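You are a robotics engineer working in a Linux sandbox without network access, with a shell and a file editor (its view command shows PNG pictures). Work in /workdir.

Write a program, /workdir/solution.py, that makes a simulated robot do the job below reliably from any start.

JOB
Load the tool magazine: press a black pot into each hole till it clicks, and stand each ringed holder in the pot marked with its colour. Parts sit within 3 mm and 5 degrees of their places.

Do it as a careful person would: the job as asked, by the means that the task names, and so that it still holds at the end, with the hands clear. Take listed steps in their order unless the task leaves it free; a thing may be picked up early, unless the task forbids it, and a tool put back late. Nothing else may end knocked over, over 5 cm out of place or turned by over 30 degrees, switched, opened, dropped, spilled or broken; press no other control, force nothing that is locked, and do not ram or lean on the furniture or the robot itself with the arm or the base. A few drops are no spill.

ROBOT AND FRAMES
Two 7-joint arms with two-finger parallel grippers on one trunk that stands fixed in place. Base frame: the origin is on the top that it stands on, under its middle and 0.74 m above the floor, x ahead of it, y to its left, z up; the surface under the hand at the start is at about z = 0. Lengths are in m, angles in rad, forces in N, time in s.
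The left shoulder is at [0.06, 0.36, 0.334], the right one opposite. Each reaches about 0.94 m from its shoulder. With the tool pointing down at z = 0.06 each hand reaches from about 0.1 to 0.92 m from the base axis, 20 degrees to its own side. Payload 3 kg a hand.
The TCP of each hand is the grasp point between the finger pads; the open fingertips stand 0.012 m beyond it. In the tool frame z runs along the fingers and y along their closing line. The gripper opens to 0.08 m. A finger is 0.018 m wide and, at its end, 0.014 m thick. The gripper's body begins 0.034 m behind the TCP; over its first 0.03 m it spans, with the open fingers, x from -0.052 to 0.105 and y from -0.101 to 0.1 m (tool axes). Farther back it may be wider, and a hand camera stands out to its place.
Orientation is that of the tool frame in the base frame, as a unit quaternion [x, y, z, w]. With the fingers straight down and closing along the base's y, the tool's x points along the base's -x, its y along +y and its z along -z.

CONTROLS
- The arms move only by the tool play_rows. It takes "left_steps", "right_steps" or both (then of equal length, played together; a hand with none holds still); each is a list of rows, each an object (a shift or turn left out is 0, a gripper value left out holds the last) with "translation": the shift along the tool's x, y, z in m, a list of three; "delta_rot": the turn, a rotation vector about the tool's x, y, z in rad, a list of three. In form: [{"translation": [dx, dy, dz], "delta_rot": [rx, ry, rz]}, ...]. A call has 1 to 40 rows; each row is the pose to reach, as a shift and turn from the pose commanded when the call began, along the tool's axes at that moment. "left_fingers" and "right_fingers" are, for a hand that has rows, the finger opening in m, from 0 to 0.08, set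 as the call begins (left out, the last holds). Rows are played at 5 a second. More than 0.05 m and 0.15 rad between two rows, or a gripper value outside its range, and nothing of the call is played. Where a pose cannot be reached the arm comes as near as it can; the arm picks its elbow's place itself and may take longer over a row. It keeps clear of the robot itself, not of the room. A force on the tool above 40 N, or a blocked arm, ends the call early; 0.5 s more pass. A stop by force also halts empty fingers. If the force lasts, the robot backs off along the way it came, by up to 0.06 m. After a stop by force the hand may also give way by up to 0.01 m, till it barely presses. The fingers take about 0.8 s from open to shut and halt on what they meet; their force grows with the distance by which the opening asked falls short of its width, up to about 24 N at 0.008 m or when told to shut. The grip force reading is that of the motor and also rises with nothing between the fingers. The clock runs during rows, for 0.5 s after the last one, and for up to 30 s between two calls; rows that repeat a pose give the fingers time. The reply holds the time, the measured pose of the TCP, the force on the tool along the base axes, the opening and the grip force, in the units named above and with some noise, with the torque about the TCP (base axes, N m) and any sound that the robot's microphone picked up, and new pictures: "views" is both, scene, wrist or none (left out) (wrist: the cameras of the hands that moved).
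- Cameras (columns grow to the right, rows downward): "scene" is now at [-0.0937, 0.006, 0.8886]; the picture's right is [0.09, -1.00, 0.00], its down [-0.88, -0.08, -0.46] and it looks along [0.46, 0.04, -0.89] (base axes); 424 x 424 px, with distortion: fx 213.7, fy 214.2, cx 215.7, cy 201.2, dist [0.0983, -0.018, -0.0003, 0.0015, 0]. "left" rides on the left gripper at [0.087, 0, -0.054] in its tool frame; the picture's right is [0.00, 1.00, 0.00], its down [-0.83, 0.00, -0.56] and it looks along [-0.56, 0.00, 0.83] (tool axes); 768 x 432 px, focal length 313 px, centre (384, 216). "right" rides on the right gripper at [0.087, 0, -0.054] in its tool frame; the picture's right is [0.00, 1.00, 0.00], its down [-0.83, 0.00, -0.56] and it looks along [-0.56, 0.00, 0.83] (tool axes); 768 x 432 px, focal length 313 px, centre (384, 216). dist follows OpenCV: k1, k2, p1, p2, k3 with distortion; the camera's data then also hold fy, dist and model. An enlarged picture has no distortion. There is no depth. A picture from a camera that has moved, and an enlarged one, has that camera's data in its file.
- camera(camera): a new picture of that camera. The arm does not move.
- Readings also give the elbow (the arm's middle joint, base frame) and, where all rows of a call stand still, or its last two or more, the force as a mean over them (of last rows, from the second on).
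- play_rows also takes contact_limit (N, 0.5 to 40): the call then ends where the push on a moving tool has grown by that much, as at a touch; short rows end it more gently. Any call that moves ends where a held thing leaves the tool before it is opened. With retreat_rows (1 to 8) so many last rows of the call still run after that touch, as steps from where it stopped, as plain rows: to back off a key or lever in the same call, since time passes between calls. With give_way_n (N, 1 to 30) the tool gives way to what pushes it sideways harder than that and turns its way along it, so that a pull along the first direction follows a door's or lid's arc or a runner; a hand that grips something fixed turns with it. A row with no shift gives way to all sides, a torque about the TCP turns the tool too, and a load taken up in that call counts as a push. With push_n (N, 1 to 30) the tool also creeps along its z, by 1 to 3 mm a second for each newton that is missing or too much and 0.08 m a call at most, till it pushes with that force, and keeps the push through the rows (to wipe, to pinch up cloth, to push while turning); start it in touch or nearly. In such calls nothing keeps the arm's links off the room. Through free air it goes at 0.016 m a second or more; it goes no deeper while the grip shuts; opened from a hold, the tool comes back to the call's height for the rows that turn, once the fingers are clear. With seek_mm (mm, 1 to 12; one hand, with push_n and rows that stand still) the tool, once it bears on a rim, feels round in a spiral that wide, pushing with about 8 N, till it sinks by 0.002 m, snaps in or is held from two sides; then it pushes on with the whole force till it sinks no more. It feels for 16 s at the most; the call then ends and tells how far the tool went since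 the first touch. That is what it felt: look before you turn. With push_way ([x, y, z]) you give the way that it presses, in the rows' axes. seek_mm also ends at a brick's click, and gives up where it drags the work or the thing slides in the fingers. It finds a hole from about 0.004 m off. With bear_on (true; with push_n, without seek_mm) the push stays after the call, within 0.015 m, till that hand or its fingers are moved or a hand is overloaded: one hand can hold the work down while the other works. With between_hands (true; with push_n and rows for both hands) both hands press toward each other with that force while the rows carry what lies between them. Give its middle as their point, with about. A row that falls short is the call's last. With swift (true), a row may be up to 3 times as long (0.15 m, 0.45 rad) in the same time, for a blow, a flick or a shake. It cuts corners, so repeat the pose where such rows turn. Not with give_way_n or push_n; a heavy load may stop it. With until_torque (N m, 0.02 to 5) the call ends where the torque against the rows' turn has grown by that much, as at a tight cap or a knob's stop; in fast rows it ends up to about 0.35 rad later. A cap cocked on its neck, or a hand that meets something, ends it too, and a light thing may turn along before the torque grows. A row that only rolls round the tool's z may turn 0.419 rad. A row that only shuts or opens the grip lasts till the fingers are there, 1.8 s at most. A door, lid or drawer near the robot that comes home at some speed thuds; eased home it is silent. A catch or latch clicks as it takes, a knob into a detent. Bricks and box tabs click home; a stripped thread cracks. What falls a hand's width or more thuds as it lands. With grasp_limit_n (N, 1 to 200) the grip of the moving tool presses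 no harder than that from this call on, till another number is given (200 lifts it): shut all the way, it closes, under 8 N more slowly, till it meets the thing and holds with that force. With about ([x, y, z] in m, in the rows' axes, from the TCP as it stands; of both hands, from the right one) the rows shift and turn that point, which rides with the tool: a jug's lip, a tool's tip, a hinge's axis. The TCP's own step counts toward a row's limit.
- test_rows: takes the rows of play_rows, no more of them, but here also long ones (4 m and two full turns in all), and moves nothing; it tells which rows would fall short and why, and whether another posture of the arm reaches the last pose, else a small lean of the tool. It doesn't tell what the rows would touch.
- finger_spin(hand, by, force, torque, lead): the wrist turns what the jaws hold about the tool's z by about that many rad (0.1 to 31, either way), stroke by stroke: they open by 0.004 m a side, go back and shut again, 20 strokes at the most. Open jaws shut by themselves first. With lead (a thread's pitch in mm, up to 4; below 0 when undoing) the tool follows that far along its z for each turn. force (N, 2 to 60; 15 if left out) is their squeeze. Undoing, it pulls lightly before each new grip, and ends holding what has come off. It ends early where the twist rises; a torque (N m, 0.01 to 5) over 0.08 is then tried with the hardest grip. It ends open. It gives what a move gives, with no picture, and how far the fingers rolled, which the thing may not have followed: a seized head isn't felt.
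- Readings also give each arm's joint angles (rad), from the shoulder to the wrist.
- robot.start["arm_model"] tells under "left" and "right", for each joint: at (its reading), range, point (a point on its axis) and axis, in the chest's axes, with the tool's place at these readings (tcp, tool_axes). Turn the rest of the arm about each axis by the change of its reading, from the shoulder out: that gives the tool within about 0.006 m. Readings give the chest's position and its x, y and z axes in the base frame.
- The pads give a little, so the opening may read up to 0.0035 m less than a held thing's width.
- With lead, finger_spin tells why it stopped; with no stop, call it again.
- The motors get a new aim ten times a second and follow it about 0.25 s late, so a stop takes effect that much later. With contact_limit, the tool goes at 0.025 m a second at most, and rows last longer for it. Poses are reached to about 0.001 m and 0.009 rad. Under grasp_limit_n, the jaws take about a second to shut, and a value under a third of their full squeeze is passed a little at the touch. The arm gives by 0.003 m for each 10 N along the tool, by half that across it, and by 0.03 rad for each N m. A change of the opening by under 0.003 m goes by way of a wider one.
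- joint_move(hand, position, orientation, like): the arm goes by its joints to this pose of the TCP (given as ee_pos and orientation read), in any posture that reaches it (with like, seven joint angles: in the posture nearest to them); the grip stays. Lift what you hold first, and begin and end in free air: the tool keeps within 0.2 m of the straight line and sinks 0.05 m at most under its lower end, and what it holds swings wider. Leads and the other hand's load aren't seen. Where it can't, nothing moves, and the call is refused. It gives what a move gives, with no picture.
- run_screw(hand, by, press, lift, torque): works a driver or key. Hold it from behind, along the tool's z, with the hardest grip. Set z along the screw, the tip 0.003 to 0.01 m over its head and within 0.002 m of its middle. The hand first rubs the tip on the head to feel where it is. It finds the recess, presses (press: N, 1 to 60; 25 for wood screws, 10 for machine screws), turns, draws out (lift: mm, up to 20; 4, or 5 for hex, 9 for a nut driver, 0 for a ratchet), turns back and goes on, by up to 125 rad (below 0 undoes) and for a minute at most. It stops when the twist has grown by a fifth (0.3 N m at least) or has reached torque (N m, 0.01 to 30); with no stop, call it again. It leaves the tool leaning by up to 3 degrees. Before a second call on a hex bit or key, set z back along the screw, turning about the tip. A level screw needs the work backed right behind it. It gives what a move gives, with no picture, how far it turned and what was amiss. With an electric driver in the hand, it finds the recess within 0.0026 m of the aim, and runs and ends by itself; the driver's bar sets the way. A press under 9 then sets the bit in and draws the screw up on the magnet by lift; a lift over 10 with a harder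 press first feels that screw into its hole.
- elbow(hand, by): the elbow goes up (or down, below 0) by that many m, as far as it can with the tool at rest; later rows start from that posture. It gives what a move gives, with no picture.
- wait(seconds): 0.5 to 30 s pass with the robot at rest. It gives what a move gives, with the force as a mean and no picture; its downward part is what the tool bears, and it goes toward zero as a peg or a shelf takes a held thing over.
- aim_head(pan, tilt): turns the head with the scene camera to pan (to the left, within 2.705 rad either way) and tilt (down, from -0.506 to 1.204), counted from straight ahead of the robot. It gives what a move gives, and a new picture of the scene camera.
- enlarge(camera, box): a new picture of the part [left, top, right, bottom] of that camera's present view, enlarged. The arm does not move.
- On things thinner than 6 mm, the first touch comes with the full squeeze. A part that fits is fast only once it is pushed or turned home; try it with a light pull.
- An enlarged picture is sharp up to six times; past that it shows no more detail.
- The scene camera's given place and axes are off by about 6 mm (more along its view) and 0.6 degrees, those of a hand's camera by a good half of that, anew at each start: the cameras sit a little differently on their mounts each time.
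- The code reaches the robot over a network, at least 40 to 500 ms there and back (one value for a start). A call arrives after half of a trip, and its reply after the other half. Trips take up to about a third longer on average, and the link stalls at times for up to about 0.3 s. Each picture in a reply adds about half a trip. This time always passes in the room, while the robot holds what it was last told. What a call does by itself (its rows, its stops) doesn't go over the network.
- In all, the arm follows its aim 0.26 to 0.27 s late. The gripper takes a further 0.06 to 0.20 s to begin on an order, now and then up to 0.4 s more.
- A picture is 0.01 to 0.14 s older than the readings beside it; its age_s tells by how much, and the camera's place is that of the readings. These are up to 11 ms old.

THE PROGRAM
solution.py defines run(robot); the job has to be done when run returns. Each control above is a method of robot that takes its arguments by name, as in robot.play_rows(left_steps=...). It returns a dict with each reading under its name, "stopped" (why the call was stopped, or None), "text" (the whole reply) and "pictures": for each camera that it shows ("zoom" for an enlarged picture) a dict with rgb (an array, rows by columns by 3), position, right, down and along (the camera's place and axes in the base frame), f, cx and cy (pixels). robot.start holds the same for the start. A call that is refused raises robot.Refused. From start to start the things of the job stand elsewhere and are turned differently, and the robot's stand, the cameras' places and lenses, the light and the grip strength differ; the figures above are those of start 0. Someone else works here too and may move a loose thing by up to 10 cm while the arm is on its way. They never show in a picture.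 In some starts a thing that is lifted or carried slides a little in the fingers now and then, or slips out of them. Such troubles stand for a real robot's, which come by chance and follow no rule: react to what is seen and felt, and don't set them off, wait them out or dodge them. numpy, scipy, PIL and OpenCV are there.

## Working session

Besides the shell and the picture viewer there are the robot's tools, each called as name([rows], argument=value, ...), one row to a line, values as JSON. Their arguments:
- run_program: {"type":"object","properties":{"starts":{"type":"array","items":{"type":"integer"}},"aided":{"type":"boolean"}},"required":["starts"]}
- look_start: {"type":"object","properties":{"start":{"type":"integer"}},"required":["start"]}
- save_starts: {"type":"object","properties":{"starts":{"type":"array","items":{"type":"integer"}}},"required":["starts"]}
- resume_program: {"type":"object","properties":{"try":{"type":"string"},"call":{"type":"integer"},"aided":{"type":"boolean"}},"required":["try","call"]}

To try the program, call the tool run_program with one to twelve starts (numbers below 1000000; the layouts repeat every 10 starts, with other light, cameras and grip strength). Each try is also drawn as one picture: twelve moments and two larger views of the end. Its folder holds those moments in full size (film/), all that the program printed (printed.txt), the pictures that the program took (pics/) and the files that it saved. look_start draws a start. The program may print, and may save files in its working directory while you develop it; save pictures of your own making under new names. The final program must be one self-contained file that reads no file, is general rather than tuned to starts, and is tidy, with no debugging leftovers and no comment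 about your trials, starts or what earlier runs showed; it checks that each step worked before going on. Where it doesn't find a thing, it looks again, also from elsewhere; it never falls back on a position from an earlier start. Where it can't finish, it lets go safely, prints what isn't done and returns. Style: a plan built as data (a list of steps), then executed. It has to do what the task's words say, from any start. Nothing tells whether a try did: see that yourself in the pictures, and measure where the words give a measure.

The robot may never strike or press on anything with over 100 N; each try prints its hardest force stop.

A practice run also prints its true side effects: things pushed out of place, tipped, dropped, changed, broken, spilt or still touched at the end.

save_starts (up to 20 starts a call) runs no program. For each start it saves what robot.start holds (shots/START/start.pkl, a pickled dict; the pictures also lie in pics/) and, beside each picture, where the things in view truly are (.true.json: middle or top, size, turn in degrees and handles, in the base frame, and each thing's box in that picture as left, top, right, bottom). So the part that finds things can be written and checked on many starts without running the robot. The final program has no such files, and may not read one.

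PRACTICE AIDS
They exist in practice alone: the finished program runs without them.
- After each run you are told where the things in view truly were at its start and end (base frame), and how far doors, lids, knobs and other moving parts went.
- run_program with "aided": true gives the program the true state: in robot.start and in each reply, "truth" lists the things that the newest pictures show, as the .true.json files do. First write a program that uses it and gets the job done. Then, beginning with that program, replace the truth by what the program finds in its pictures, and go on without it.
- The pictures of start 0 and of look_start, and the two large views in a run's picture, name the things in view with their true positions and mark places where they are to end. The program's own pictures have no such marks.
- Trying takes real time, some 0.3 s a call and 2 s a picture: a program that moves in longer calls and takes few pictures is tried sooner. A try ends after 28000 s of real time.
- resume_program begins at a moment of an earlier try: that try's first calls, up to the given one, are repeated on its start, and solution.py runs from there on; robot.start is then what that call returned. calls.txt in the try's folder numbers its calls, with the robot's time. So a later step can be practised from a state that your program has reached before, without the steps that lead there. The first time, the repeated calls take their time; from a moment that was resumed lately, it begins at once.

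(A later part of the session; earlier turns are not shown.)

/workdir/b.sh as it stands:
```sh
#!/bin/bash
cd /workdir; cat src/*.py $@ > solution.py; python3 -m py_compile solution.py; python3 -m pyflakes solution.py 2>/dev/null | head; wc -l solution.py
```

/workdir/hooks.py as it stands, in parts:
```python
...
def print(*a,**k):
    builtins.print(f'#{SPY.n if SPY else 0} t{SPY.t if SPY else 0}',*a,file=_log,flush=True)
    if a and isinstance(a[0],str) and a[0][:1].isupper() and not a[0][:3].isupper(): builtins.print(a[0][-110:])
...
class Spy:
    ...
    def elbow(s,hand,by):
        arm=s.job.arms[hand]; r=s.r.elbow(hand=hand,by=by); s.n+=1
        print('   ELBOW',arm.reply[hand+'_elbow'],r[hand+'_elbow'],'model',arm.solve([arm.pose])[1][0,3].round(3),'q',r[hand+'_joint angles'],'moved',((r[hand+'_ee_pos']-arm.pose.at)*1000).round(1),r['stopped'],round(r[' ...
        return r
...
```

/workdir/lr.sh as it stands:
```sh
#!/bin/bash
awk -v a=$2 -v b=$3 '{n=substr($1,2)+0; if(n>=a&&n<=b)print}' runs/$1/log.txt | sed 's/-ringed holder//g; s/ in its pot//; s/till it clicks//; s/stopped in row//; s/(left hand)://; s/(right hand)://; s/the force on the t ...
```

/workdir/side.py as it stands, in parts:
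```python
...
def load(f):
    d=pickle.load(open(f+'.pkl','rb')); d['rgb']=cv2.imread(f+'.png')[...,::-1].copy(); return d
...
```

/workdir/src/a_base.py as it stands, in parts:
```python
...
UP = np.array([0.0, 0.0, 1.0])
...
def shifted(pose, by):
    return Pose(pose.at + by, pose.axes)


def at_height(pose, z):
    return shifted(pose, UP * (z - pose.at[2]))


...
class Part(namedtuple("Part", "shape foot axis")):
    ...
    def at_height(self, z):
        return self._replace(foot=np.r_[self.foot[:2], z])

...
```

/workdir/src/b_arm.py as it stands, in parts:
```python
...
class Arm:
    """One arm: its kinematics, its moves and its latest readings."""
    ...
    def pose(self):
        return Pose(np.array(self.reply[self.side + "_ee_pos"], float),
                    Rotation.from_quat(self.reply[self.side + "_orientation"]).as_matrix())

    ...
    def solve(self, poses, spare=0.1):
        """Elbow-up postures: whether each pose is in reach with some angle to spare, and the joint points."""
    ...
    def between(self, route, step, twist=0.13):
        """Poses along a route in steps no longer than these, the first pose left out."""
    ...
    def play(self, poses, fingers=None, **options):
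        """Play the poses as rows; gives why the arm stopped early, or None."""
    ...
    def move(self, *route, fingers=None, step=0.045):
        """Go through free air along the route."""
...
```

run_program(starts=[41,42,44,47], aided=true)

```text
start 41: the program ran to its end; ended at 1098 s after 612 calls; force stops 0; side effects: none; picture: runs/015_start41/film.png
truly, at the start (base frame, m): tool magazine middle [0.505, 0.09, 0.025], turned 90.0 degrees; red-ringed holder middle [0.68, 0.368, 0.057], turned 138.0 degrees; teal-ringed holder middle [0.694, 0.036, 0.057], turned 155.0 degrees; yellow-ringed holder middle [0.477, 0.37, 0.059], turned 90.0 degrees; purple-ringed holder middle [0.418, 0.288, 0.064], turned 12.0 degrees; green-ringed holder middle [0.39, 0.366, 0.058], turned 111.0 degrees; orange-ringed holder middle [0.477, 0.438, 0.062], turned 90.0 degrees; blue-ringed holder middle [0.373, 0.435, 0.058], turned 109.0 degrees; pink-ringed holder middle [0.688, 0.222, 0.051], turned -130.0 degrees; white-ringed holder middle [0.639, 0.551, 0.05], turned 165.0 degrees; magazine pot middle [0.688, -0.223, 0.013], turned -152.0 degrees; magazine pot middle [0.715, -0.11, 0.013], turned -151.0 degrees; magazine pot middle [0.613, -0.122, 0.018], turned 90.0 degrees; magazine pot middle [0.624, -0.384, 0.013], turned 50.0 degrees; magazine pot middle [0.329, -0.261, 0.013], turned -107.0 degrees; magazine pot middle [0.495, -0.384, 0.013], turned -170.0 degrees
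truly, at the end (base frame, m): tool magazine middle [0.505, 0.09, 0.025], turned 90.0 degrees; red-ringed holder middle [0.68, 0.368, 0.057], turned 138.0 degrees; teal-ringed holder middle [0.694, 0.036, 0.057], turned 155.0 degrees; yellow-ringed holder middle [0.477, 0.37, 0.059], turned 90.0 degrees; purple-ringed holder middle [0.418, 0.288, 0.064], turned 12.0 degrees; green-ringed holder middle [0.39, 0.366, 0.058], turned 111.0 degrees; orange-ringed holder middle [0.477, 0.438, 0.062], turned 90.0 degrees; blue-ringed holder middle [0.452, -0.001, 0.092], turned 93.0 degrees; pink-ringed holder middle [0.523, -0.013, 0.085], turned -146.0 degrees; white-ringed holder middle [0.639, 0.551, 0.05], turned 165.0 degrees; magazine pot middle [0.452, -0.001, 0.041], turned -152.0 degrees; magazine pot middle [0.585, 0.158, 0.041], turned -152.0 degrees; magazine pot middle [0.61, 0.09, 0.041], turned 93.0 degrees; magazine pot middle [0.585, 0.023, 0.041], turned 50.0 degrees; magazine pot middle [0.38, 0.121, 0.057], turned -55.0 degrees; magazine pot middle [0.523, -0.013, 0.041], turned -169.0 degrees
o the green hole till it clicks (the pot part is no longer where it was).
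Putting off: press a pot into the green hole till it clicks (there is no room for the hand).
Putting off: press a pot into the green hole till it clicks (there is no room for the hand).
Putting off: press a pot into the green hole till it clicks (there is no room for the hand).
Putting off: press a pot into the green hole till it clicks (there is no room for the hand).
Trying again: press a pot into the white hole till it clicks (the pot part is no longer where it was).
Putting off: press a pot into the green hole till it clicks (there is no room for the hand).
Putting off: press a pot into the green hole till it clicks (there is no room for the hand).
Putting off: press a pot into the green hole till it clicks (there is no room for the hand).
Trying again: stand the pink-ringed holder in its pot (the pink part slipped from the fingers).
Putting off: press a pot into the green hole till it clicks (there is no room for the hand).
Trying again: stand the blue-ringed holder in its pot (dropped on purpose).
Trying again: stand the blue-ringed holder in its pot (the blue part has shifted in the fingers).
Trying again: press a pot into the green hole till it clicks (the fingers did not close on the pot part).
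Trying again: press a pot into the green hole till it clicks (the fingers did not close on the pot part).
Trying again: press a pot into the green hole till it clicks (the right arm fell short by 61 mm).
(right hand): the arm was blocked (forearm on something outside); the commanded pose is now the measured one).
(right hand): the arm was blocked (forearm on something outside); the commanded pose is now the measured one).
(right hand): the arm was blocked (forearm on something outside); the commanded pose is now the measured one).
 (right hand): the arm was blocked (forearm on something outside); the commanded pose is now the measured one.
(right hand): the arm was blocked (forearm on something outside); the commanded pose is now the measured one).
(right hand): the arm was blocked (forearm on something outside); the commanded pose is now the measured one).
(right hand): the arm was blocked (forearm on something outside); the commanded pose is now the measured one).
 right arm was stopped in row 5 (right hand): the arm was blocked; the commanded pose is now the measured one.
ringed holder in its pot; stand the orange-ringed holder in its pot; stand the white-ringed holder in its pot.

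start 42: the program ran to its end; ended at 1355 s after 773 calls; force stops 3, the hardest at 40 N; side effects: none; picture: runs/015_start42/film.png
truly, at the start (base frame, m): tool magazine middle [0.495, 0.094, 0.025], turned 88.0 degrees; red-ringed holder middle [0.623, 0.557, 0.057], turned 175.0 degrees; teal-ringed holder middle [0.692, 0.286, 0.057], turned -36.0 degrees; yellow-ringed holder middle [0.339, 0.412, 0.053], turned 140.0 degrees; purple-ringed holder middle [0.556, 0.524, 0.064], turned -25.0 degrees; green-ringed holder middle [0.684, 0.206, 0.058], turned 11.0 degrees; orange-ringed holder middle [0.477, 0.438, 0.062], turned 90.0 degrees; blue-ringed holder middle [0.697, 0.415, 0.058], turned -22.0 degrees; pink-ringed holder middle [0.448, 0.529, 0.051], turned -176.0 degrees; white-ringed holder middle [0.361, 0.339, 0.05], turned 42.0 degrees; magazine pot middle [0.613, -0.258, 0.018], turned 90.0 degrees; magazine pot middle [0.687, -0.149, 0.013], turned -67.0 degrees; magazine pot middle [0.613, -0.122, 0.018], turned 90.0 degrees; magazine pot middle [0.545, -0.258, 0.018], turned 90.0 degrees; magazine pot middle [0.391, -0.125, 0.013], turned -170.0 degrees; magazine pot middle [0.545, -0.122, 0.018], turned 90.0 degrees
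truly, at the end (base frame, m): tool magazine middle [0.495, 0.094, 0.025], turned 88.0 degrees; red-ringed holder middle [0.6, 0.09, 0.091], turned 174.0 degrees; teal-ringed holder middle [0.578, 0.158, 0.091], turned 118.0 degrees; yellow-ringed holder middle [0.517, 0.197, 0.087], turned 140.0 degrees; purple-ringed holder middle [0.446, 0.187, 0.098], turned -26.0 degrees; green-ringed holder middle [0.398, 0.134, 0.092], turned 13.0 degrees; orange-ringed holder middle [0.395, 0.062, 0.09], turned 88.0 degrees; blue-ringed holder middle [0.403, 0.238, 0.02], turned -86.0 degrees; pink-ringed holder middle [0.508, -0.01, 0.085], turned -175.0 degrees; white-ringed holder middle [0.572, 0.023, 0.084], turned 91.0 degrees; magazine pot middle [0.509, -0.01, 0.041], turned 90.0 degrees; magazine pot middle [0.438, 0.005, 0.041], turned -67.0 degrees; magazine pot middle [0.6, 0.089, 0.041], turned 90.0 degrees; magazine pot middle [0.395, 0.062, 0.041], turned 117.0 degrees; magazine pot middle [0.446, 0.187, 0.041], turned -170.0 degrees; magazine pot middle [0.578, 0.158, 0.041], turned 90.0 degrees
Trying again: press a pot into the yellow hole till it clicks (dropped on purpose).
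Trying again: press a pot into the orange hole till it clicks (dropped on purpose).
Trying again: press a pot into the orange hole till it clicks (the pot part is no longer where it was).
Trying again: stand the blue-ringed holder in its pot (dropped on purpose).
Trying again: stand the blue-ringed holder in its pot (its part had to be pulled clear first).
Trying again: stand the blue-ringed holder in its pot (its part had to be pulled clear first).
Trying again: stand the blue-ringed holder in its pot (its part had to be pulled clear first).
Trying again: stand the blue-ringed holder in its pot (its part had to be pulled clear first).
Trying again: stand the blue-ringed holder in its pot (its part had to be pulled clear first).
Trying again: stand the blue-ringed holder in its pot (the blue part is no longer where it was).
Trying again: stand the blue-ringed holder in its pot (its part had to be pulled clear first).
Trying again: stand the blue-ringed holder in its pot (its part had to be pulled clear first).
Trying again: stand the blue-ringed holder in its pot (its part had to be pulled clear first).
Trying again: stand the teal-ringed holder in its pot (dropped on purpose).
Trying again: stand the teal-ringed holder in its pot (its part had to be pulled clear first).
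Trying again: stand the teal-ringed holder in its pot (its part had to be pulled clear first).
Trying again: stand the teal-ringed holder in its pot (its part had to be pulled clear first).
Trying again: stand the teal-ringed holder in its pot (its part had to be pulled clear first).
Trying again: stand the teal-ringed holder in its pot (its part had to be pulled clear first).
Not done: stand the blue-ringed holder in its pot.

start 44: the program ran to its end; ended at 1194 s after 686 calls; force stops 0; side effects: none; picture: runs/015_start44/film.png
truly, at the start (base frame, m): tool magazine middle [0.491, 0.09, 0.025], turned 85.0 degrees; red-ringed holder middle [0.545, 0.438, 0.063], turned 90.0 degrees; teal-ringed holder middle [0.71, 0.075, 0.057], turned 137.0 degrees; yellow-ringed holder middle [0.383, 0.424, 0.053], turned 39.0 degrees; purple-ringed holder middle [0.546, 0.537, 0.064], turned -166.0 degrees; green-ringed holder middle [0.355, 0.531, 0.058], turned 62.0 degrees; orange-ringed holder middle [0.477, 0.438, 0.062], turned 90.0 degrees; blue-ringed holder middle [0.681, 0.335, 0.058], turned 79.0 degrees; pink-ringed holder middle [0.352, 0.294, 0.051], turned -127.0 degrees; white-ringed holder middle [0.674, 0.502, 0.05], turned -157.0 degrees; magazine pot middle [0.562, -0.394, 0.013], turned 15.0 degrees; magazine pot middle [0.613, -0.19, 0.018], turned 90.0 degrees; magazine pot middle [0.687, -0.189, 0.013], turned -115.0 degrees; magazine pot middle [0.545, -0.258, 0.018], turned 90.0 degrees; magazine pot middle [0.649, -0.339, 0.013], turned 21.0 degrees; magazine pot middle [0.545, -0.122, 0.018], turned 90.0 degrees
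truly, at the end (base frame, m): tool magazine middle [0.491, 0.09, 0.025], turned 85.0 degrees; red-ringed holder middle [0.596, 0.08, 0.091], turned 90.0 degrees; teal-ringed holder middle [0.577, 0.149, 0.091], turned 138.0 degrees; yellow-ringed holder middle [0.519, 0.191, 0.087], turned 39.0 degrees; purple-ringed holder middle [0.448, 0.185, 0.098], turned -166.0 degrees; green-ringed holder middle [0.231, 0.304, 0.02], turned 108.0 degrees; orange-ringed holder middle [0.39, 0.063, 0.09], turned 76.0 degrees; blue-ringed holder middle [0.43, 0.004, 0.092], turned 82.0 degrees; pink-ringed holder middle [0.5, -0.015, 0.085], turned -127.0 degrees; white-ringed holder middle [0.565, 0.015, 0.084], turned -157.0 degrees; magazine pot middle [0.5, -0.015, 0.041], turned 15.0 degrees; magazine pot middle [0.565, 0.015, 0.041], turned -159.0 degrees; magazine pot middle [0.39, 0.063, 0.041], turned -115.0 degrees; magazine pot middle [0.396, 0.134, 0.041], turned 90.0 degrees; magazine pot middle [0.431, 0.004, 0.041], turned 20.0 degrees; magazine pot middle [0.596, 0.08, 0.041], turned 90.0 degrees
Trying again: press a pot into the yellow hole till it clicks (dropped on purpose).
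Trying again: press a pot into the yellow hole till it clicks (dropped on purpose).
Trying again: press a pot into the white hole till it clicks (its part had to be pulled clear first).
Trying again: stand the blue-ringed holder in its pot (dropped on purpose).
Trying again: stand the green-ringed holder in its pot (dropped on purpose).
Putting off: stand the green-ringed holder in its pot (there is no room for the hand).
Putting off: stand the green-ringed holder in its pot (there is no room for the hand).
Putting off: stand the green-ringed holder in its pot (there is no room for the hand).
Putting off: stand the green-ringed holder in its pot (there is no room for the hand).
Trying again: stand the green-ringed holder in its pot (its part had to be pulled clear first).
Trying again: stand the green-ringed holder in its pot (its part had to be pulled clear first).
Trying again: stand the green-ringed holder in its pot (its part had to be pulled clear first).
Trying again: stand the green-ringed holder in its pot (its part had to be pulled clear first).
Trying again: stand the green-ringed holder in its pot (its part had to be pulled clear first).
Trying again: stand the green-ringed holder in its pot (its part had to be pulled clear first).
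Trying again: stand the green-ringed holder in its pot (its part had to be pulled clear first).
Trying again: stand the green-ringed holder in its pot (its part had to be pulled clear first).
Trying again: stand the green-ringed holder in its pot (its part had to be pulled clear first).
Not done: stand the green-ringed holder in its pot.

start 47: the program ran to its end; ended at 1096 s after 646 calls; force stops 0; side effects: none; picture: runs/015_start47/film.png
truly, at the start (base frame, m): tool magazine middle [0.502, 0.094, 0.025], turned 88.0 degrees; red-ringed holder middle [0.545, 0.37, 0.063], turned -61.0 degrees; teal-ringed holder middle [0.314, 0.406, 0.057], turned 142.0 degrees; yellow-ringed holder middle [0.594, 0.59, 0.053], turned -88.0 degrees; purple-ringed holder middle [0.688, 0.284, 0.064], turned -179.0 degrees; green-ringed holder middle [0.678, 0.349, 0.058], turned 170.0 degrees; orange-ringed holder middle [0.477, 0.438, 0.062], turned 90.0 degrees; blue-ringed holder middle [0.327, 0.512, 0.058], turned -79.0 degrees; pink-ringed holder middle [0.389, 0.317, 0.051], turned -53.0 degrees; white-ringed holder middle [0.655, 0.508, 0.05], turned -103.0 degrees; magazine pot middle [0.47, -0.373, 0.013], turned 98.0 degrees; magazine pot middle [0.575, -0.363, 0.013], turned -55.0 degrees; magazine pot middle [0.477, -0.19, 0.018], turned 87.0 degrees; magazine pot middle [0.545, -0.258, 0.018], turned 90.0 degrees; magazine pot middle [0.687, -0.191, 0.013], turned -65.0 degrees; magazine pot middle [0.705, -0.079, 0.013], turned 160.0 degrees
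truly, at the end (base frame, m): tool magazine middle [0.502, 0.094, 0.025], turned 88.0 degrees; red-ringed holder middle [0.392, 0.246, 0.02], turned -103.0 degrees; teal-ringed holder middle [0.585, 0.158, 0.091], turned 142.0 degrees; yellow-ringed holder middle [0.524, 0.197, 0.087], turned -87.0 degrees; purple-ringed holder middle [0.452, 0.187, 0.098], turned -178.0 degrees; green-ringed holder middle [0.405, 0.134, 0.092], turned 171.0 degrees; orange-ringed holder middle [0.401, 0.062, 0.09], turned 90.0 degrees; blue-ringed holder middle [0.445, 0.005, 0.092], turned 56.0 degrees; pink-ringed holder middle [0.515, -0.01, 0.085], turned -53.0 degrees; white-ringed holder middle [0.579, 0.023, 0.084], turned -103.0 degrees; magazine pot middle [0.445, 0.005, 0.041], turned 94.0 degrees; magazine pot middle [0.516, -0.01, 0.041], turned -55.0 degrees; magazine pot middle [0.404, 0.134, 0.041], turned 75.0 degrees; magazine pot middle [0.524, 0.196, 0.041], turned 90.0 degrees; magazine pot middle [0.585, 0.158, 0.041], turned -66.0 degrees; magazine pot middle [0.606, 0.09, 0.041], turned 160.0 degrees
Trying again: press a pot into the yellow hole till it clicks (dropped on purpose).
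Trying again: press a pot into the green hole till it clicks (a pot part is no longer where it was).
(right hand): the arm was blocked (forearm on something outside); the commanded pose is now the measured one).
(right hand): the arm was blocked (forearm on something outside); the commanded pose is now the measured one).
right arm was stopped in row 4 (right hand): the arm was blocked; the commanded pose is now the measured one).
right arm was stopped in row 4 (right hand): the arm was blocked; the commanded pose is now the measured one).
Trying again: press a pot into the blue hole till it clicks (dropped on purpose).
Trying again: stand the blue-ringed holder in its pot (dropped on purpose).
Trying again: stand the red-ringed holder in its pot (dropped on purpose).
Trying again: stand the red-ringed holder in its pot (its part had to be pulled clear first).
Trying again: stand the red-ringed holder in its pot (the hand touched something on its way to the part).
Trying again: stand the red-ringed holder in its pot (there is no clear way for the left arm).
Trying again: stand the red-ringed holder in its pot (there is no clear way for the left arm).
 left arm was stopped in row 37 (left hand): the arm was blocked; the commanded pose is now the measured one).
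 left arm was stopped in row 37 (left hand): the arm was blocked; the commanded pose is now the measured one).
Trying again: stand the red-ringed holder in its pot (there is no clear way for the left arm).
Trying again: stand the red-ringed holder in its pot (there is no clear way for the left arm).
Not done: stand the red-ringed holder in its pot.
```

```bash
cd /workdir; f(){ grep -E "$2" runs/$1/log.txt | sed 's/-ringed holder//g; s/ in its pot//; s/till it clicks//; s/Trying again: //; s/press a pot into the//; s/missing //; s/  */ /g' | cut -c1-150; }; f 015_start42 "LETGO|DRAG|MOVED (blue|teal)|40 N" | head -34; echo; f 015_start44 "LETGO|DRAG|MOVED green" | head -14
```

```text
#84 t138.6 LETGO pot [0.5 0.05 0.132] 1.3
#185 t290.4 LETGO pot [ 0.432 -0.018 0.133] 1.3
#328 t497.0 LETGO blue [0.451 0.212 0.152] 0.5
#329 t498.9 MOVED blue [0.438, 0.214, 0.131] [0.46, 0.247, 0.016] 101 tcp [0.451 0.211 0.153]
#344 t532.3 MOVED blue [0.46, 0.247, 0.016] [0.457, 0.246, 0.02] 90 tcp [0.418 0.239 0.052]
#346 t538.8 MOVED blue [0.457, 0.246, 0.02] [0.449, 0.245, 0.02] 90 tcp [0.319 0.221 0.049]
#346 t538.8 DRAG [0.446 0.245 0.018] [-0.099 -0.017 0. ] [ 0. 0. -1.] F [0.1 0. 0.6]
#380 t610.0 MOVED blue [0.449, 0.245, 0.02] [0.446, 0.245, 0.02] 90 tcp [0.41 0.239 0.052]
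#380 t610.0 DRAG [0.434 0.242 0.02 ] [-0.098 -0.019 0. ] [ 0. 0. -1.] F [-1.6 -1.7 3.2]
#423 t709.2 DRAG [0.431 0.242 0.019] [-0.098 -0.018 0. ] [-0.23 0.19 -0.96] F [ 0.4 0.1 -0.5]
#439 t738.3 MOVED blue [0.444, 0.244, 0.02] [0.43, 0.24, 0.02] 90 tcp [0.391 0.239 0.054]
#439 t738.3 DRAG [0.43 0.242 0.02 ] [-0.098 -0.018 0. ] [-0.23 0.19 -0.96] F [-2.2 -0.4 8.1]
#456 t772.8 MOVED blue [0.43, 0.24, 0.02] [0.412, 0.239, 0.02] 89 tcp [0.374 0.232 0.052]
#456 t772.8 DRAG [0.416 0.239 0.02 ] [-0.03 -0.003 0. ] [ 0. 0. -1.] F [2.4 0.1 6.9]
#484 t837.3 DRAG [0.397 0.237 0.02 ] [-0.06 -0.006 0. ] [-0.19 -0.23 -0.96] F [0.1 0.2 0.1]
#500 t873.8 DRAG [0.397 0.238 0.021] [-0.06 -0.006 0. ] [-0.19 -0.23 -0.96] F [ 0.4 -0.1 -0.2]
#516 t910.8 MOVED blue [0.411, 0.239, 0.02] [0.403, 0.238, 0.02] 90 tcp [0.324 0.225 0.051]
#516 t910.8 DRAG [0.396 0.237 0.02 ] [-0.06 -0.006 0. ] [-0.19 -0.23 -0.96] F [ 0.9 -0.1 0.3]
#614 t1055.4 LETGO teal [0.596 0.178 0.157] 0.6
#615 t1057.5 MOVED teal [0.589, 0.167, 0.132] [0.591, 0.241, 0.02] 90 tcp [0.596 0.177 0.157]
#631 t1091.9 DRAG [0.577 0.241 0.02 ] [ 0.06 -0.002 0. ] [ 0. 0. -1.] F [ 0.2 0.1 -0.1]
#647 t1120.3 DRAG [0.577 0.24 0.02 ] [ 0.06 -0.004 0. ] [ 0. 0. -1.] F [ 1. -0.9 0.8]
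#663 t1152.3 DRAG [0.577 0.24 0.02 ] [ 0.06 -0.005 0. ] [ 0. 0. -1.] F [0.7 0.4 0.5]
#679 t1180.3 DRAG [0.577 0.24 0.02 ] [ 0.03 -0.003 0. ] [ 0. 0. -1.] F [ 0.1 0. -0.5]
#695 t1209.8 MOVED teal [0.591, 0.239, 0.02] [0.626, 0.236, 0.02] 90 tcp [0.604 0.238 0.052]
#695 t1209.8 DRAG [0.577 0.24 0.02 ] [ 0.06 -0.005 0. ] [ 0. 0. -1.] F [0.4 0. 1.5]
#724 t1268.0 MOVED teal [0.575, 0.155, 0.093] [0.578, 0.158, 0.091] 0 tcp [0.577 0.155 0.113]

#84 t151.4 LETGO pot [ 0.581 -0.054 0.132] 1.3
#177 t309.6 LETGO pot [ 0.365 -0.071 0.103] 1.2
#301 t520.3 DRAG [ 0.423 -0.041 0.024] [-0.014 -0.026 0. ] [ 0. 0. -1.] F [ 0.6 -0.6 0.1]
#360 t619.6 LETGO blue [0.593 0.266 0.159] 0.5
#459 t778.1 LETGO green [0.324 0.336 0.172] 0.0
#460 t780.1 MOVED green [0.323, 0.335, 0.121] [0.23, 0.305, 0.016] 100 tcp [0.324 0.336 0.172]
#539 t910.5 MOVED green [0.231, 0.304, 0.017] [0.233, 0.305, 0.02] 90 tcp [0.359 0.344 0.055]
#539 t910.5 DRAG [0.243 0.309 0.019] [0.095 0.032 0. ] [-0.56 0.1 -0.83] F [0.3 0.9 0. ]
#555 t945.9 MOVED green [0.233, 0.305, 0.02] [0.23, 0.304, 0.017] 99 tcp [0.411 0.354 0.053]
#555 t945.9 DRAG [0.247 0.311 0.015] [0.145 0.04 0. ] [-0.56 0.1 -0.83] F [-0.5 0.7 1. ]
#571 t976.6 MOVED green [0.231, 0.304, 0.017] [0.233, 0.305, 0.02] 90 tcp [0.364 0.344 0.052]
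#571 t976.6 DRAG [0.244 0.309 0.018] [0.096 0.029 0. ] [-0.56 0.1 -0.83] F [ 0.2 0.1 -0.1]
#587 t1010.7 DRAG [0.247 0.31 0.015] [0.145 0.04 0. ] [-0.56 0.1 -0.83] F [ 0.5 0.2 -0.4]
#603 t1039.4 MOVED green [0.233, 0.305, 0.02] [0.23, 0.304, 0.017] 99 tcp [0.321 0.329 0.053]
```

```bash
cd /workdir; f(){ grep -E "$2" runs/$1/log.txt | sed 's/-ringed holder//g; s/ in its pot//; s/till it clicks//; s/Trying again: //; s/press a pot into the//; s/missing //; s/  */ /g' | cut -c1-140; }; f 015_start41 "LETGO|DRAG|UPDATE|Trying|CHOOSE.*lean [1-9-]|MOVED mag" | head -30; n=$(grep -m1 "fell short" runs/015_start41/log.txt | cut -d' ' -f1 | tr -d '#'); awk -v n=$n '$1>=n-3 && $1<=n+3' runs/015_start41/q.txt;  n=$(grep -m1 "forearm on" runs/015_start47/log.txt | cut -d' ' -f1 | tr -d '#'); awk -v n=$n '$1>=n-8 && $1<=n+1' runs/015_start47/q.txt; ./lr.sh 015_start47 $((n-12)) $n | grep -v measure
```

```text
#34 t58.5 UPDATE [] 8 views 7.6s []
#85 t136.6 LETGO pot [0.535 0.045 0.133] 1.3
#86 t138.0 yellow hole (dropped on purpose).
#97 t157.9 UPDATE ['pot'] 4 views 2.1s []
#116 t188.5 UPDATE ['pot'] 13 views 2.3s []
#125 t206.8 UPDATE ['pot'] 17 views 5.2s []
#143 t241.3 UPDATE ['pot'] 26 views 9.6s []
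#143 t241.3 CHOOSE pot right [ 0.331 -0.163 0.001] tilt 0 lean 20 h 0.029 head 0.0 cost 0.0
#185 t318.6 CHOOSE pot right [ 0.33 -0.26 0.001] tilt 0 lean 20 h 0.029 head 0.87 cost 0.0
#193 t330.1 MOVED magazine pot [0.329, -0.261, 0.013] [0.327, -0.265, 0.013] 1 tcp [ 0.332 -0.259 0.035]
#209 t358.3 green hole (the pot part did not stay in its place).
#218 t370.6 UPDATE [] 4 views 1.8s [('pot', [0.568, 0.042, 0.046], 82), ('pot', [0.407, 0.107, 0.057], 77)]
#218 t370.6 CHOOSE pot right [0.407 0.107 0.057] tilt 77 lean 70 h 0.021 head 4.56 cost 2.0
#221 t384.4 green hole (a pot part is no longer where it was).
#231 t404.2 UPDATE ['pot'] 4 views 3.3s [('pot', [0.409, 0.128, 0.036], 0)]
#249 t436.6 UPDATE [] 13 views 3.2s [('pot', [0.41, 0.13, 0.036], 0), ('pot', [0.567, 0.035, 0.062], 73)]
#287 t497.7 LETGO pot [0.41 0.128 0.122] 1.1
#288 t499.1 MOVED magazine pot [0.423, 0.129, 0.114] [0.408, 0.126, 0.06] 121 tcp [0.41 0.127 0.121]
#288 t499.1 green hole (dropped on purpose).
#299 t520.3 UPDATE [] 4 views 2.2s [('pot', [0.567, 0.034, 0.063], 74), ('pot', [0.421, 0.114, 0.079], 116)]
#299 t520.3 CHOOSE pot right [0.421 0.114 0.079] tilt 116 lean 100 h 0.021 head -0.0 cost 0.0
#301 t527.7 green hole (the pot part is no longer where it was).
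#310 t541.5 UPDATE [] 4 views 2.4s [('pot', [0.567, 0.033, 0.065], 73), ('pot', [0.422, 0.11, 0.086], 114)]
#310 t541.5 CHOOSE pot right [0.422 0.11 0.086] tilt 114 lean 100 h 0.021 head 0.03 cost 0.0
#312 t548.8 green hole (the pot part is no longer where it was).
#321 t560.9 UPDATE ['pot'] 4 views 2.3s [('pot', [0.567, 0.033, 0.065], 73)]
#340 t593.1 UPDATE [] 13 views 2.9s [('pot', [0.567, 0.034, 0.062], 73), ('pot', [0.42, 0.127, 0.065], 118)]
#340 t593.1 CHOOSE pot right [0.567 0.034 0.062] tilt 73 lean 48 h 0.021 head -0.36 cost 0.1
#422 t735.6 MOVED magazine pot [0.624, -0.384, 0.013] [0.669, -0.357, 0.013] 0 tcp [ 0.623 -0.383 0.041]
#423 t735.6 white hole (the pot part is no longer where it was).
598 right 0.447 -0.163 0.312 0.1433 -0.3246 0.6489 0.831 0.03 -0.463 2.059 0.213 1.618 0.318
600 right 0.272 0.205 0.261 0.2088 -0.1573 0.5405 0.654 0.73 1.019 1.599 -1.107 1.834 -0.602
601 right 0.272 0.205 0.262 0.2088 -0.1573 0.5405 0.654 0.73 1.019 1.599 -1.105 1.833 -0.602
602 right 0.367 -0.19 0.311 0.1508 -0.5545 0.5799 -1.459 0.846 2.157 2.491 -0.63 1.52 0.237
603 right 0.367 -0.19 0.311 0.1528 -0.5599 0.5752 -1.459 0.846 2.155 2.491 -0.63 1.52 0.237
175 right 0.402 0.059 0.094 0.1073 -0.1513 0.5822 1.606 0.499 -0.684 2.229 0.583 0.586 -1.091
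176 right 0.401 0.06 0.094 0.1038 -0.1495 0.582 1.606 0.503 -0.684 2.225 0.583 0.588 -1.089
177 right 0.402 0.059 0.061 0.1166 -0.1321 0.5577 1.534 0.571 -0.6 2.203 0.646 0.545 -1.136
178 right 0.402 0.059 0.061 0.1166 -0.1321 0.5577 1.536 0.571 -0.6 2.204 0.646 0.545 -1.134
179 right 0.401 0.059 0.061 0.1126 -0.1331 0.5641 1.538 0.569 -0.6 2.206 0.646 0.543 -1.134
180 right 0.401 0.06 0.2 0.0999 -0.22 0.6289 1.754 0.246 -0.874 2.229 0.272 0.771 -0.878
182 right 0.465 -0.353 0.202 0.0836 -0.5249 0.6161 1.213 -0.564 -1.248 2.634 -0.742 0.862 -2.529
183 right 0.465 -0.353 0.202 0.0836 -0.5249 0.6161 1.213 -0.564 -1.248 2.634 -0.744 0.862 -2.529
#172 t267.6 load [-0.3 -0. 32. ] [-0.004 -0. -1. ] [0.65] op 0.0464 
#174 t271.5 load [-0.3 -0.1 31.7] [-0.003 -0. -1. ] [0.6] op 0.0464 
#176 t273.4 lined 5 [0.402 0.06 0.028] tcp [0.4016 0.0598 0.0597] off [-0.2 0.4 33.9] q [ 1.61 0.5 -0.68 2.22 0.58 0.59 -1.09]
#177 t276.6 snap 13 change F [1.1, 1.7, -0.5] tcp [0.4018 0.0593 0.0613]
#181 t281.4 CHOOSE pot right [ 0.47 -0.374 0.001] tilt 0 lean 0 h 0.027 head 3.14 cost 0.0
#182 t286.8 None 13 the arm was blocked (forearm F [-0.4, 0.0, -0.2] tcp [ 0.4652 -0.3531 0.2015]
```

```bash
cd /workdir; ./lr.sh 015_start41 197 209; ./lr.sh 015_start42 341 346; ./lr.sh 015_start47 400 520 | grep -E "LETGO|Trying|CHOOSE|DRAG|MOVED" | head -12 | cut -c1-150; cat > x1.py <<'E'

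def run(robot):
    np.set_printoptions(suppress=True,linewidth=200)
    import pickle
    if 'arm_model' not in robot.start: robot.start['arm_model']=pickle.load(open('/workdir/shots/2/start.pkl','rb'))['arm_model']
    arm=Arm(robot,'left')
    def show(): print(arm.pose.at.round(4),arm.force,[(t['centre'],t['tilt']) for t in arm.reply['truth'] if 'blue' in t['name']],arm.reply['time'])
    show()
    for f in (6,10,10,14):
        P=arm.between([arm.aim,shifted(arm.aim,np.array([-.0246,-.0042,0]))],.005)
        print(arm.play([arm.aim]*3+P,push_n=f,push_way=(-UP@arm.aim.axes).tolist())); arm.aim=arm.pose; show()
    arm.move(at_height(arm.aim,.25))
    J=[]; f=arm.forward
    def fw(j): J[:]=[j.copy()]; return f(j)
    arm.forward=fw
    for by in (-.03,-.1):
        arm.reply=robot.elbow(hand='left',by=by); arm.solve([arm.pose]); print(arm.reply['left_joint angles'],J[0].round(2),arm.reply['time'])
        p=arm.pose; arm.reply=robot.joint_move(hand='left',position=p.at.tolist(),orientation=Rotation.from_matrix(p.axes).as_quat().tolist(),like=J[0][0].tolist())
        print(arm.reply['left_joint angles'],arm.reply['time'],(arm.pose.at-p.at).round(4),arm.reply['stopped'],arm.reply['text'][:100])
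        arm.aim=p; arm.play([p]*2); print((arm.pose.at-p.at).round(4))
E
./b.sh x1.py
```

```text
#197 t336.3 load [-10.5 0.1 36. ] [ 0.342 0. -0.94 ] [0.45, 0.54] op 0.0452 err [ 2.8 3.7 -2.7] tilt 0.0/1
#199 t337.5 load [-9.9 -0.7 34.4] [ 0.342 -0. -0.94 ] [0.45, 0.61] op 0.0452 err [ 3.9 3.5 -2. ] tilt 0.2/1
#200 t338.7 lined 4 [0.407 0.127 0.028] tcp [0.4082 0.1294 0.0637] off [ 0.3 0.3 34. ] q [ 0.7 0.68 0.29 1.69 -0.17 1.15 0.18]
#201 t341.2 None 9 changed F [-0.2, 0.6, 0.1] tcp [0.4086 0.1295 0.0777]
#202 t348.1 SLID magazine pot [ 2. 0. -0.] [0.407, 0.127, 0.049] tilt 15 op 0.0455 tcp [0.414 0.135 0.069]
#202 t348.1 None 2 it sank and bears again, or i seek F [-0.9, 0.3, 1.1] tcp [0.4137 0.1351 0.0687]
#203 t349.9 None 6 changed F [0.3, -0.3, 0.7] tcp [0.4137 0.1351 0.0687]
#204 t351.9 None 7 changed F [-1.2, -0.9, 2.1] tcp [0.4137 0.1351 0.0686]
#206 t354.8 None 7 changed F [0.4, -0.7, 1.0] tcp [0.4138 0.1352 0.0686]
#209 t358.3 measure [0.4118 0.1315 0.0277] [0.46, 0.56] err [ 4.8 4.5 -8.3] tilt 0.0/15
#209 t358.3 Trying again: press a pot into the green hole (the pot part did not stay in its place).
#342 t527.3 measure [0.4036 0.2374 0.0282] [0.65, 0.64] err [-0.7 0.1 -0.4] tilt 102.6/101
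#344 t532.3 MOVED blue [0.46, 0.247, 0.016] [0.457, 0.246, 0.02] 90 tcp [0.418 0.239 0.052]
#344 t532.3 None 10 change F [0.2, -0.3, 0.4] tcp [0.4179 0.2388 0.0518]
#346 t538.8 MOVED blue [0.457, 0.246, 0.02] [0.449, 0.245, 0.02] 90 tcp [0.319 0.221 0.049]
#346 t538.8 DRAG [0.446 0.245 0.018] [-0.099 -0.017 0. ] [ 0. 0. -1.] F [0.1 0. 0.6]
#346 t538.8 Trying again: stand the blue (its part had to be pulled clear first).
#414 t658.6 CHOOSE red left [0.545 0.371 0.008] tilt 0 lean 0 h 0.078 head 1.4 cost 0.0
#426 t674.8 LETGO red [0.576 0.228 0.152] 0.5
#427 t676.7 MOVED red [0.574, 0.218, 0.131] [0.617, 0.253, 0.032] 70 tcp [0.576 0.228 0.152]
#427 t676.7 Trying again: stand the red (dropped on purpose).
#441 t701.9 MOVED red [0.617, 0.253, 0.032] [0.617, 0.248, 0.031] 72 tcp [0.613 0.306 0.065]
#443 t705.0 DRAG [0.618 0.241 0.028] [0.03 0.002 0. ] [ 0. 0. -1.] F [-1.2 -1.6 3.3]
#443 t705.0 Trying again: stand the red (its part had to be pulled clear first).
#453 t717.5 CHOOSE red left [0.594 0.198 0.014] tilt 73 lean 70 h 0.037 head -2.04 cost 2.6
#458 t736.4 Trying again: stand the red (the hand touched something on its way to the part).
#468 t754.2 CHOOSE red left [0.594 0.198 0.014] tilt 73 lean 70 h 0.037 head -2.04 cost 2.7
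#478 t771.0 Trying again: stand the red (there is no clear way for the left arm).
#489 t797.0 Trying again: stand the red (there is no clear way for the left arm).
1780 solution.py
```

resume_program(try="015_start42", call=344, aided=true)

```text
start 42: the program ran to its end; ended at 553 s after 11 calls; force stops 0; side effects: mag holder blue is still touched; picture: runs/016_start42/film.png
truly, at the start (base frame, m): tool magazine middle [0.495, 0.094, 0.025], turned 88.0 degrees; red-ringed holder middle [0.623, 0.557, 0.057], turned 175.0 degrees; teal-ringed holder middle [0.692, 0.286, 0.057], turned -36.0 degrees; yellow-ringed holder middle [0.339, 0.412, 0.053], turned 140.0 degrees; purple-ringed holder middle [0.556, 0.524, 0.064], turned -25.0 degrees; green-ringed holder middle [0.684, 0.206, 0.058], turned 11.0 degrees; orange-ringed holder middle [0.477, 0.438, 0.062], turned 90.0 degrees; blue-ringed holder middle [0.697, 0.415, 0.058], turned -22.0 degrees; pink-ringed holder middle [0.448, 0.529, 0.051], turned -176.0 degrees; white-ringed holder middle [0.361, 0.339, 0.05], turned 42.0 degrees; magazine pot middle [0.613, -0.258, 0.018], turned 90.0 degrees; magazine pot middle [0.687, -0.149, 0.013], turned -67.0 degrees; magazine pot middle [0.613, -0.122, 0.018], turned 90.0 degrees; magazine pot middle [0.545, -0.258, 0.018], turned 90.0 degrees; magazine pot middle [0.391, -0.125, 0.013], turned -170.0 degrees; magazine pot middle [0.545, -0.122, 0.018], turned 90.0 degrees
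truly, at the end (base frame, m): tool magazine middle [0.495, 0.094, 0.025], turned 88.0 degrees; red-ringed holder middle [0.623, 0.557, 0.057], turned 175.0 degrees; teal-ringed holder middle [0.692, 0.286, 0.057], turned -36.0 degrees; yellow-ringed holder middle [0.339, 0.412, 0.053], turned 140.0 degrees; purple-ringed holder middle [0.556, 0.524, 0.064], turned -25.0 degrees; green-ringed holder middle [0.684, 0.206, 0.058], turned 11.0 degrees; orange-ringed holder middle [0.477, 0.438, 0.062], turned 90.0 degrees; blue-ringed holder middle [0.457, 0.246, 0.02], turned -80.0 degrees; pink-ringed holder middle [0.508, -0.01, 0.085], turned -175.0 degrees; white-ringed holder middle [0.361, 0.339, 0.05], turned 42.0 degrees; magazine pot middle [0.438, 0.005, 0.041], turned -67.0 degrees; magazine pot middle [0.395, 0.062, 0.041], turned 117.0 degrees; magazine pot middle [0.446, 0.187, 0.041], turned -170.0 degrees; magazine pot middle [0.398, 0.134, 0.041], turned -155.0 degrees; magazine pot middle [0.517, 0.196, 0.041], turned 97.0 degrees; transport carrier middle [0.545, 0.37, 0.013], turned 90.0 degrees
[0.4219 0.5514 0.3308] [-0.5  0.2  0. ] [([0.457, 0.246, 0.02], 90)] 532.3
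None
[0.397  0.5476 0.3124] [-0.2 -0.2  0.4] [([0.457, 0.246, 0.02], 90)] 534.5
None
[0.3726 0.5429 0.2845] [ 0.2  0.3 -0.7] [([0.457, 0.246, 0.02], 90)] 536.8
None
[0.3481 0.5391 0.2562] [-0.5 -0.1 -0.1] [([0.457, 0.246, 0.02], 90)] 539.1
None
[0.3228 0.5352 0.2174] [ 0.1 -1.2  0.2] [([0.457, 0.246, 0.02], 90)] 541.3
[0.278, -0.618, -0.773, 2.686, -0.536, 1.29, -0.082] [[-0.51 -0.45  0.    2.72 -0.16  1.15 -0.42]] 544.0
[-0.503, -0.452, -0.007, 2.716, -0.166, 1.145, -0.415] 546.1 [ 0.0008 -0.0003 -0.0006] None time: 546.1
left_ee_pos: [0.3239, 0.5353, 0.251]
left_orientation: [-0.002, 0.989, 0.002, -0.149]
le
[ 0.0009 -0.0002 -0.0004]
[-1.616, -0.929, 1.089, 2.681, 0.583, 1.316, -1.082] [[-0.51 -0.45  0.    2.72 -0.16  1.14 -0.42]] 549.4
[-0.51, -0.452, 0.002, 2.716, -0.161, 1.145, -0.417] 552.1 [ 0.0002 -0.0005 -0.0001] None time: 552.1
left_ee_pos: [0.3243, 0.5348, 0.2512]
left_orientation: [-0.002, 0.989, 0.002, -0.149]
l
[ 0.0002 -0.0005  0.0001]
```

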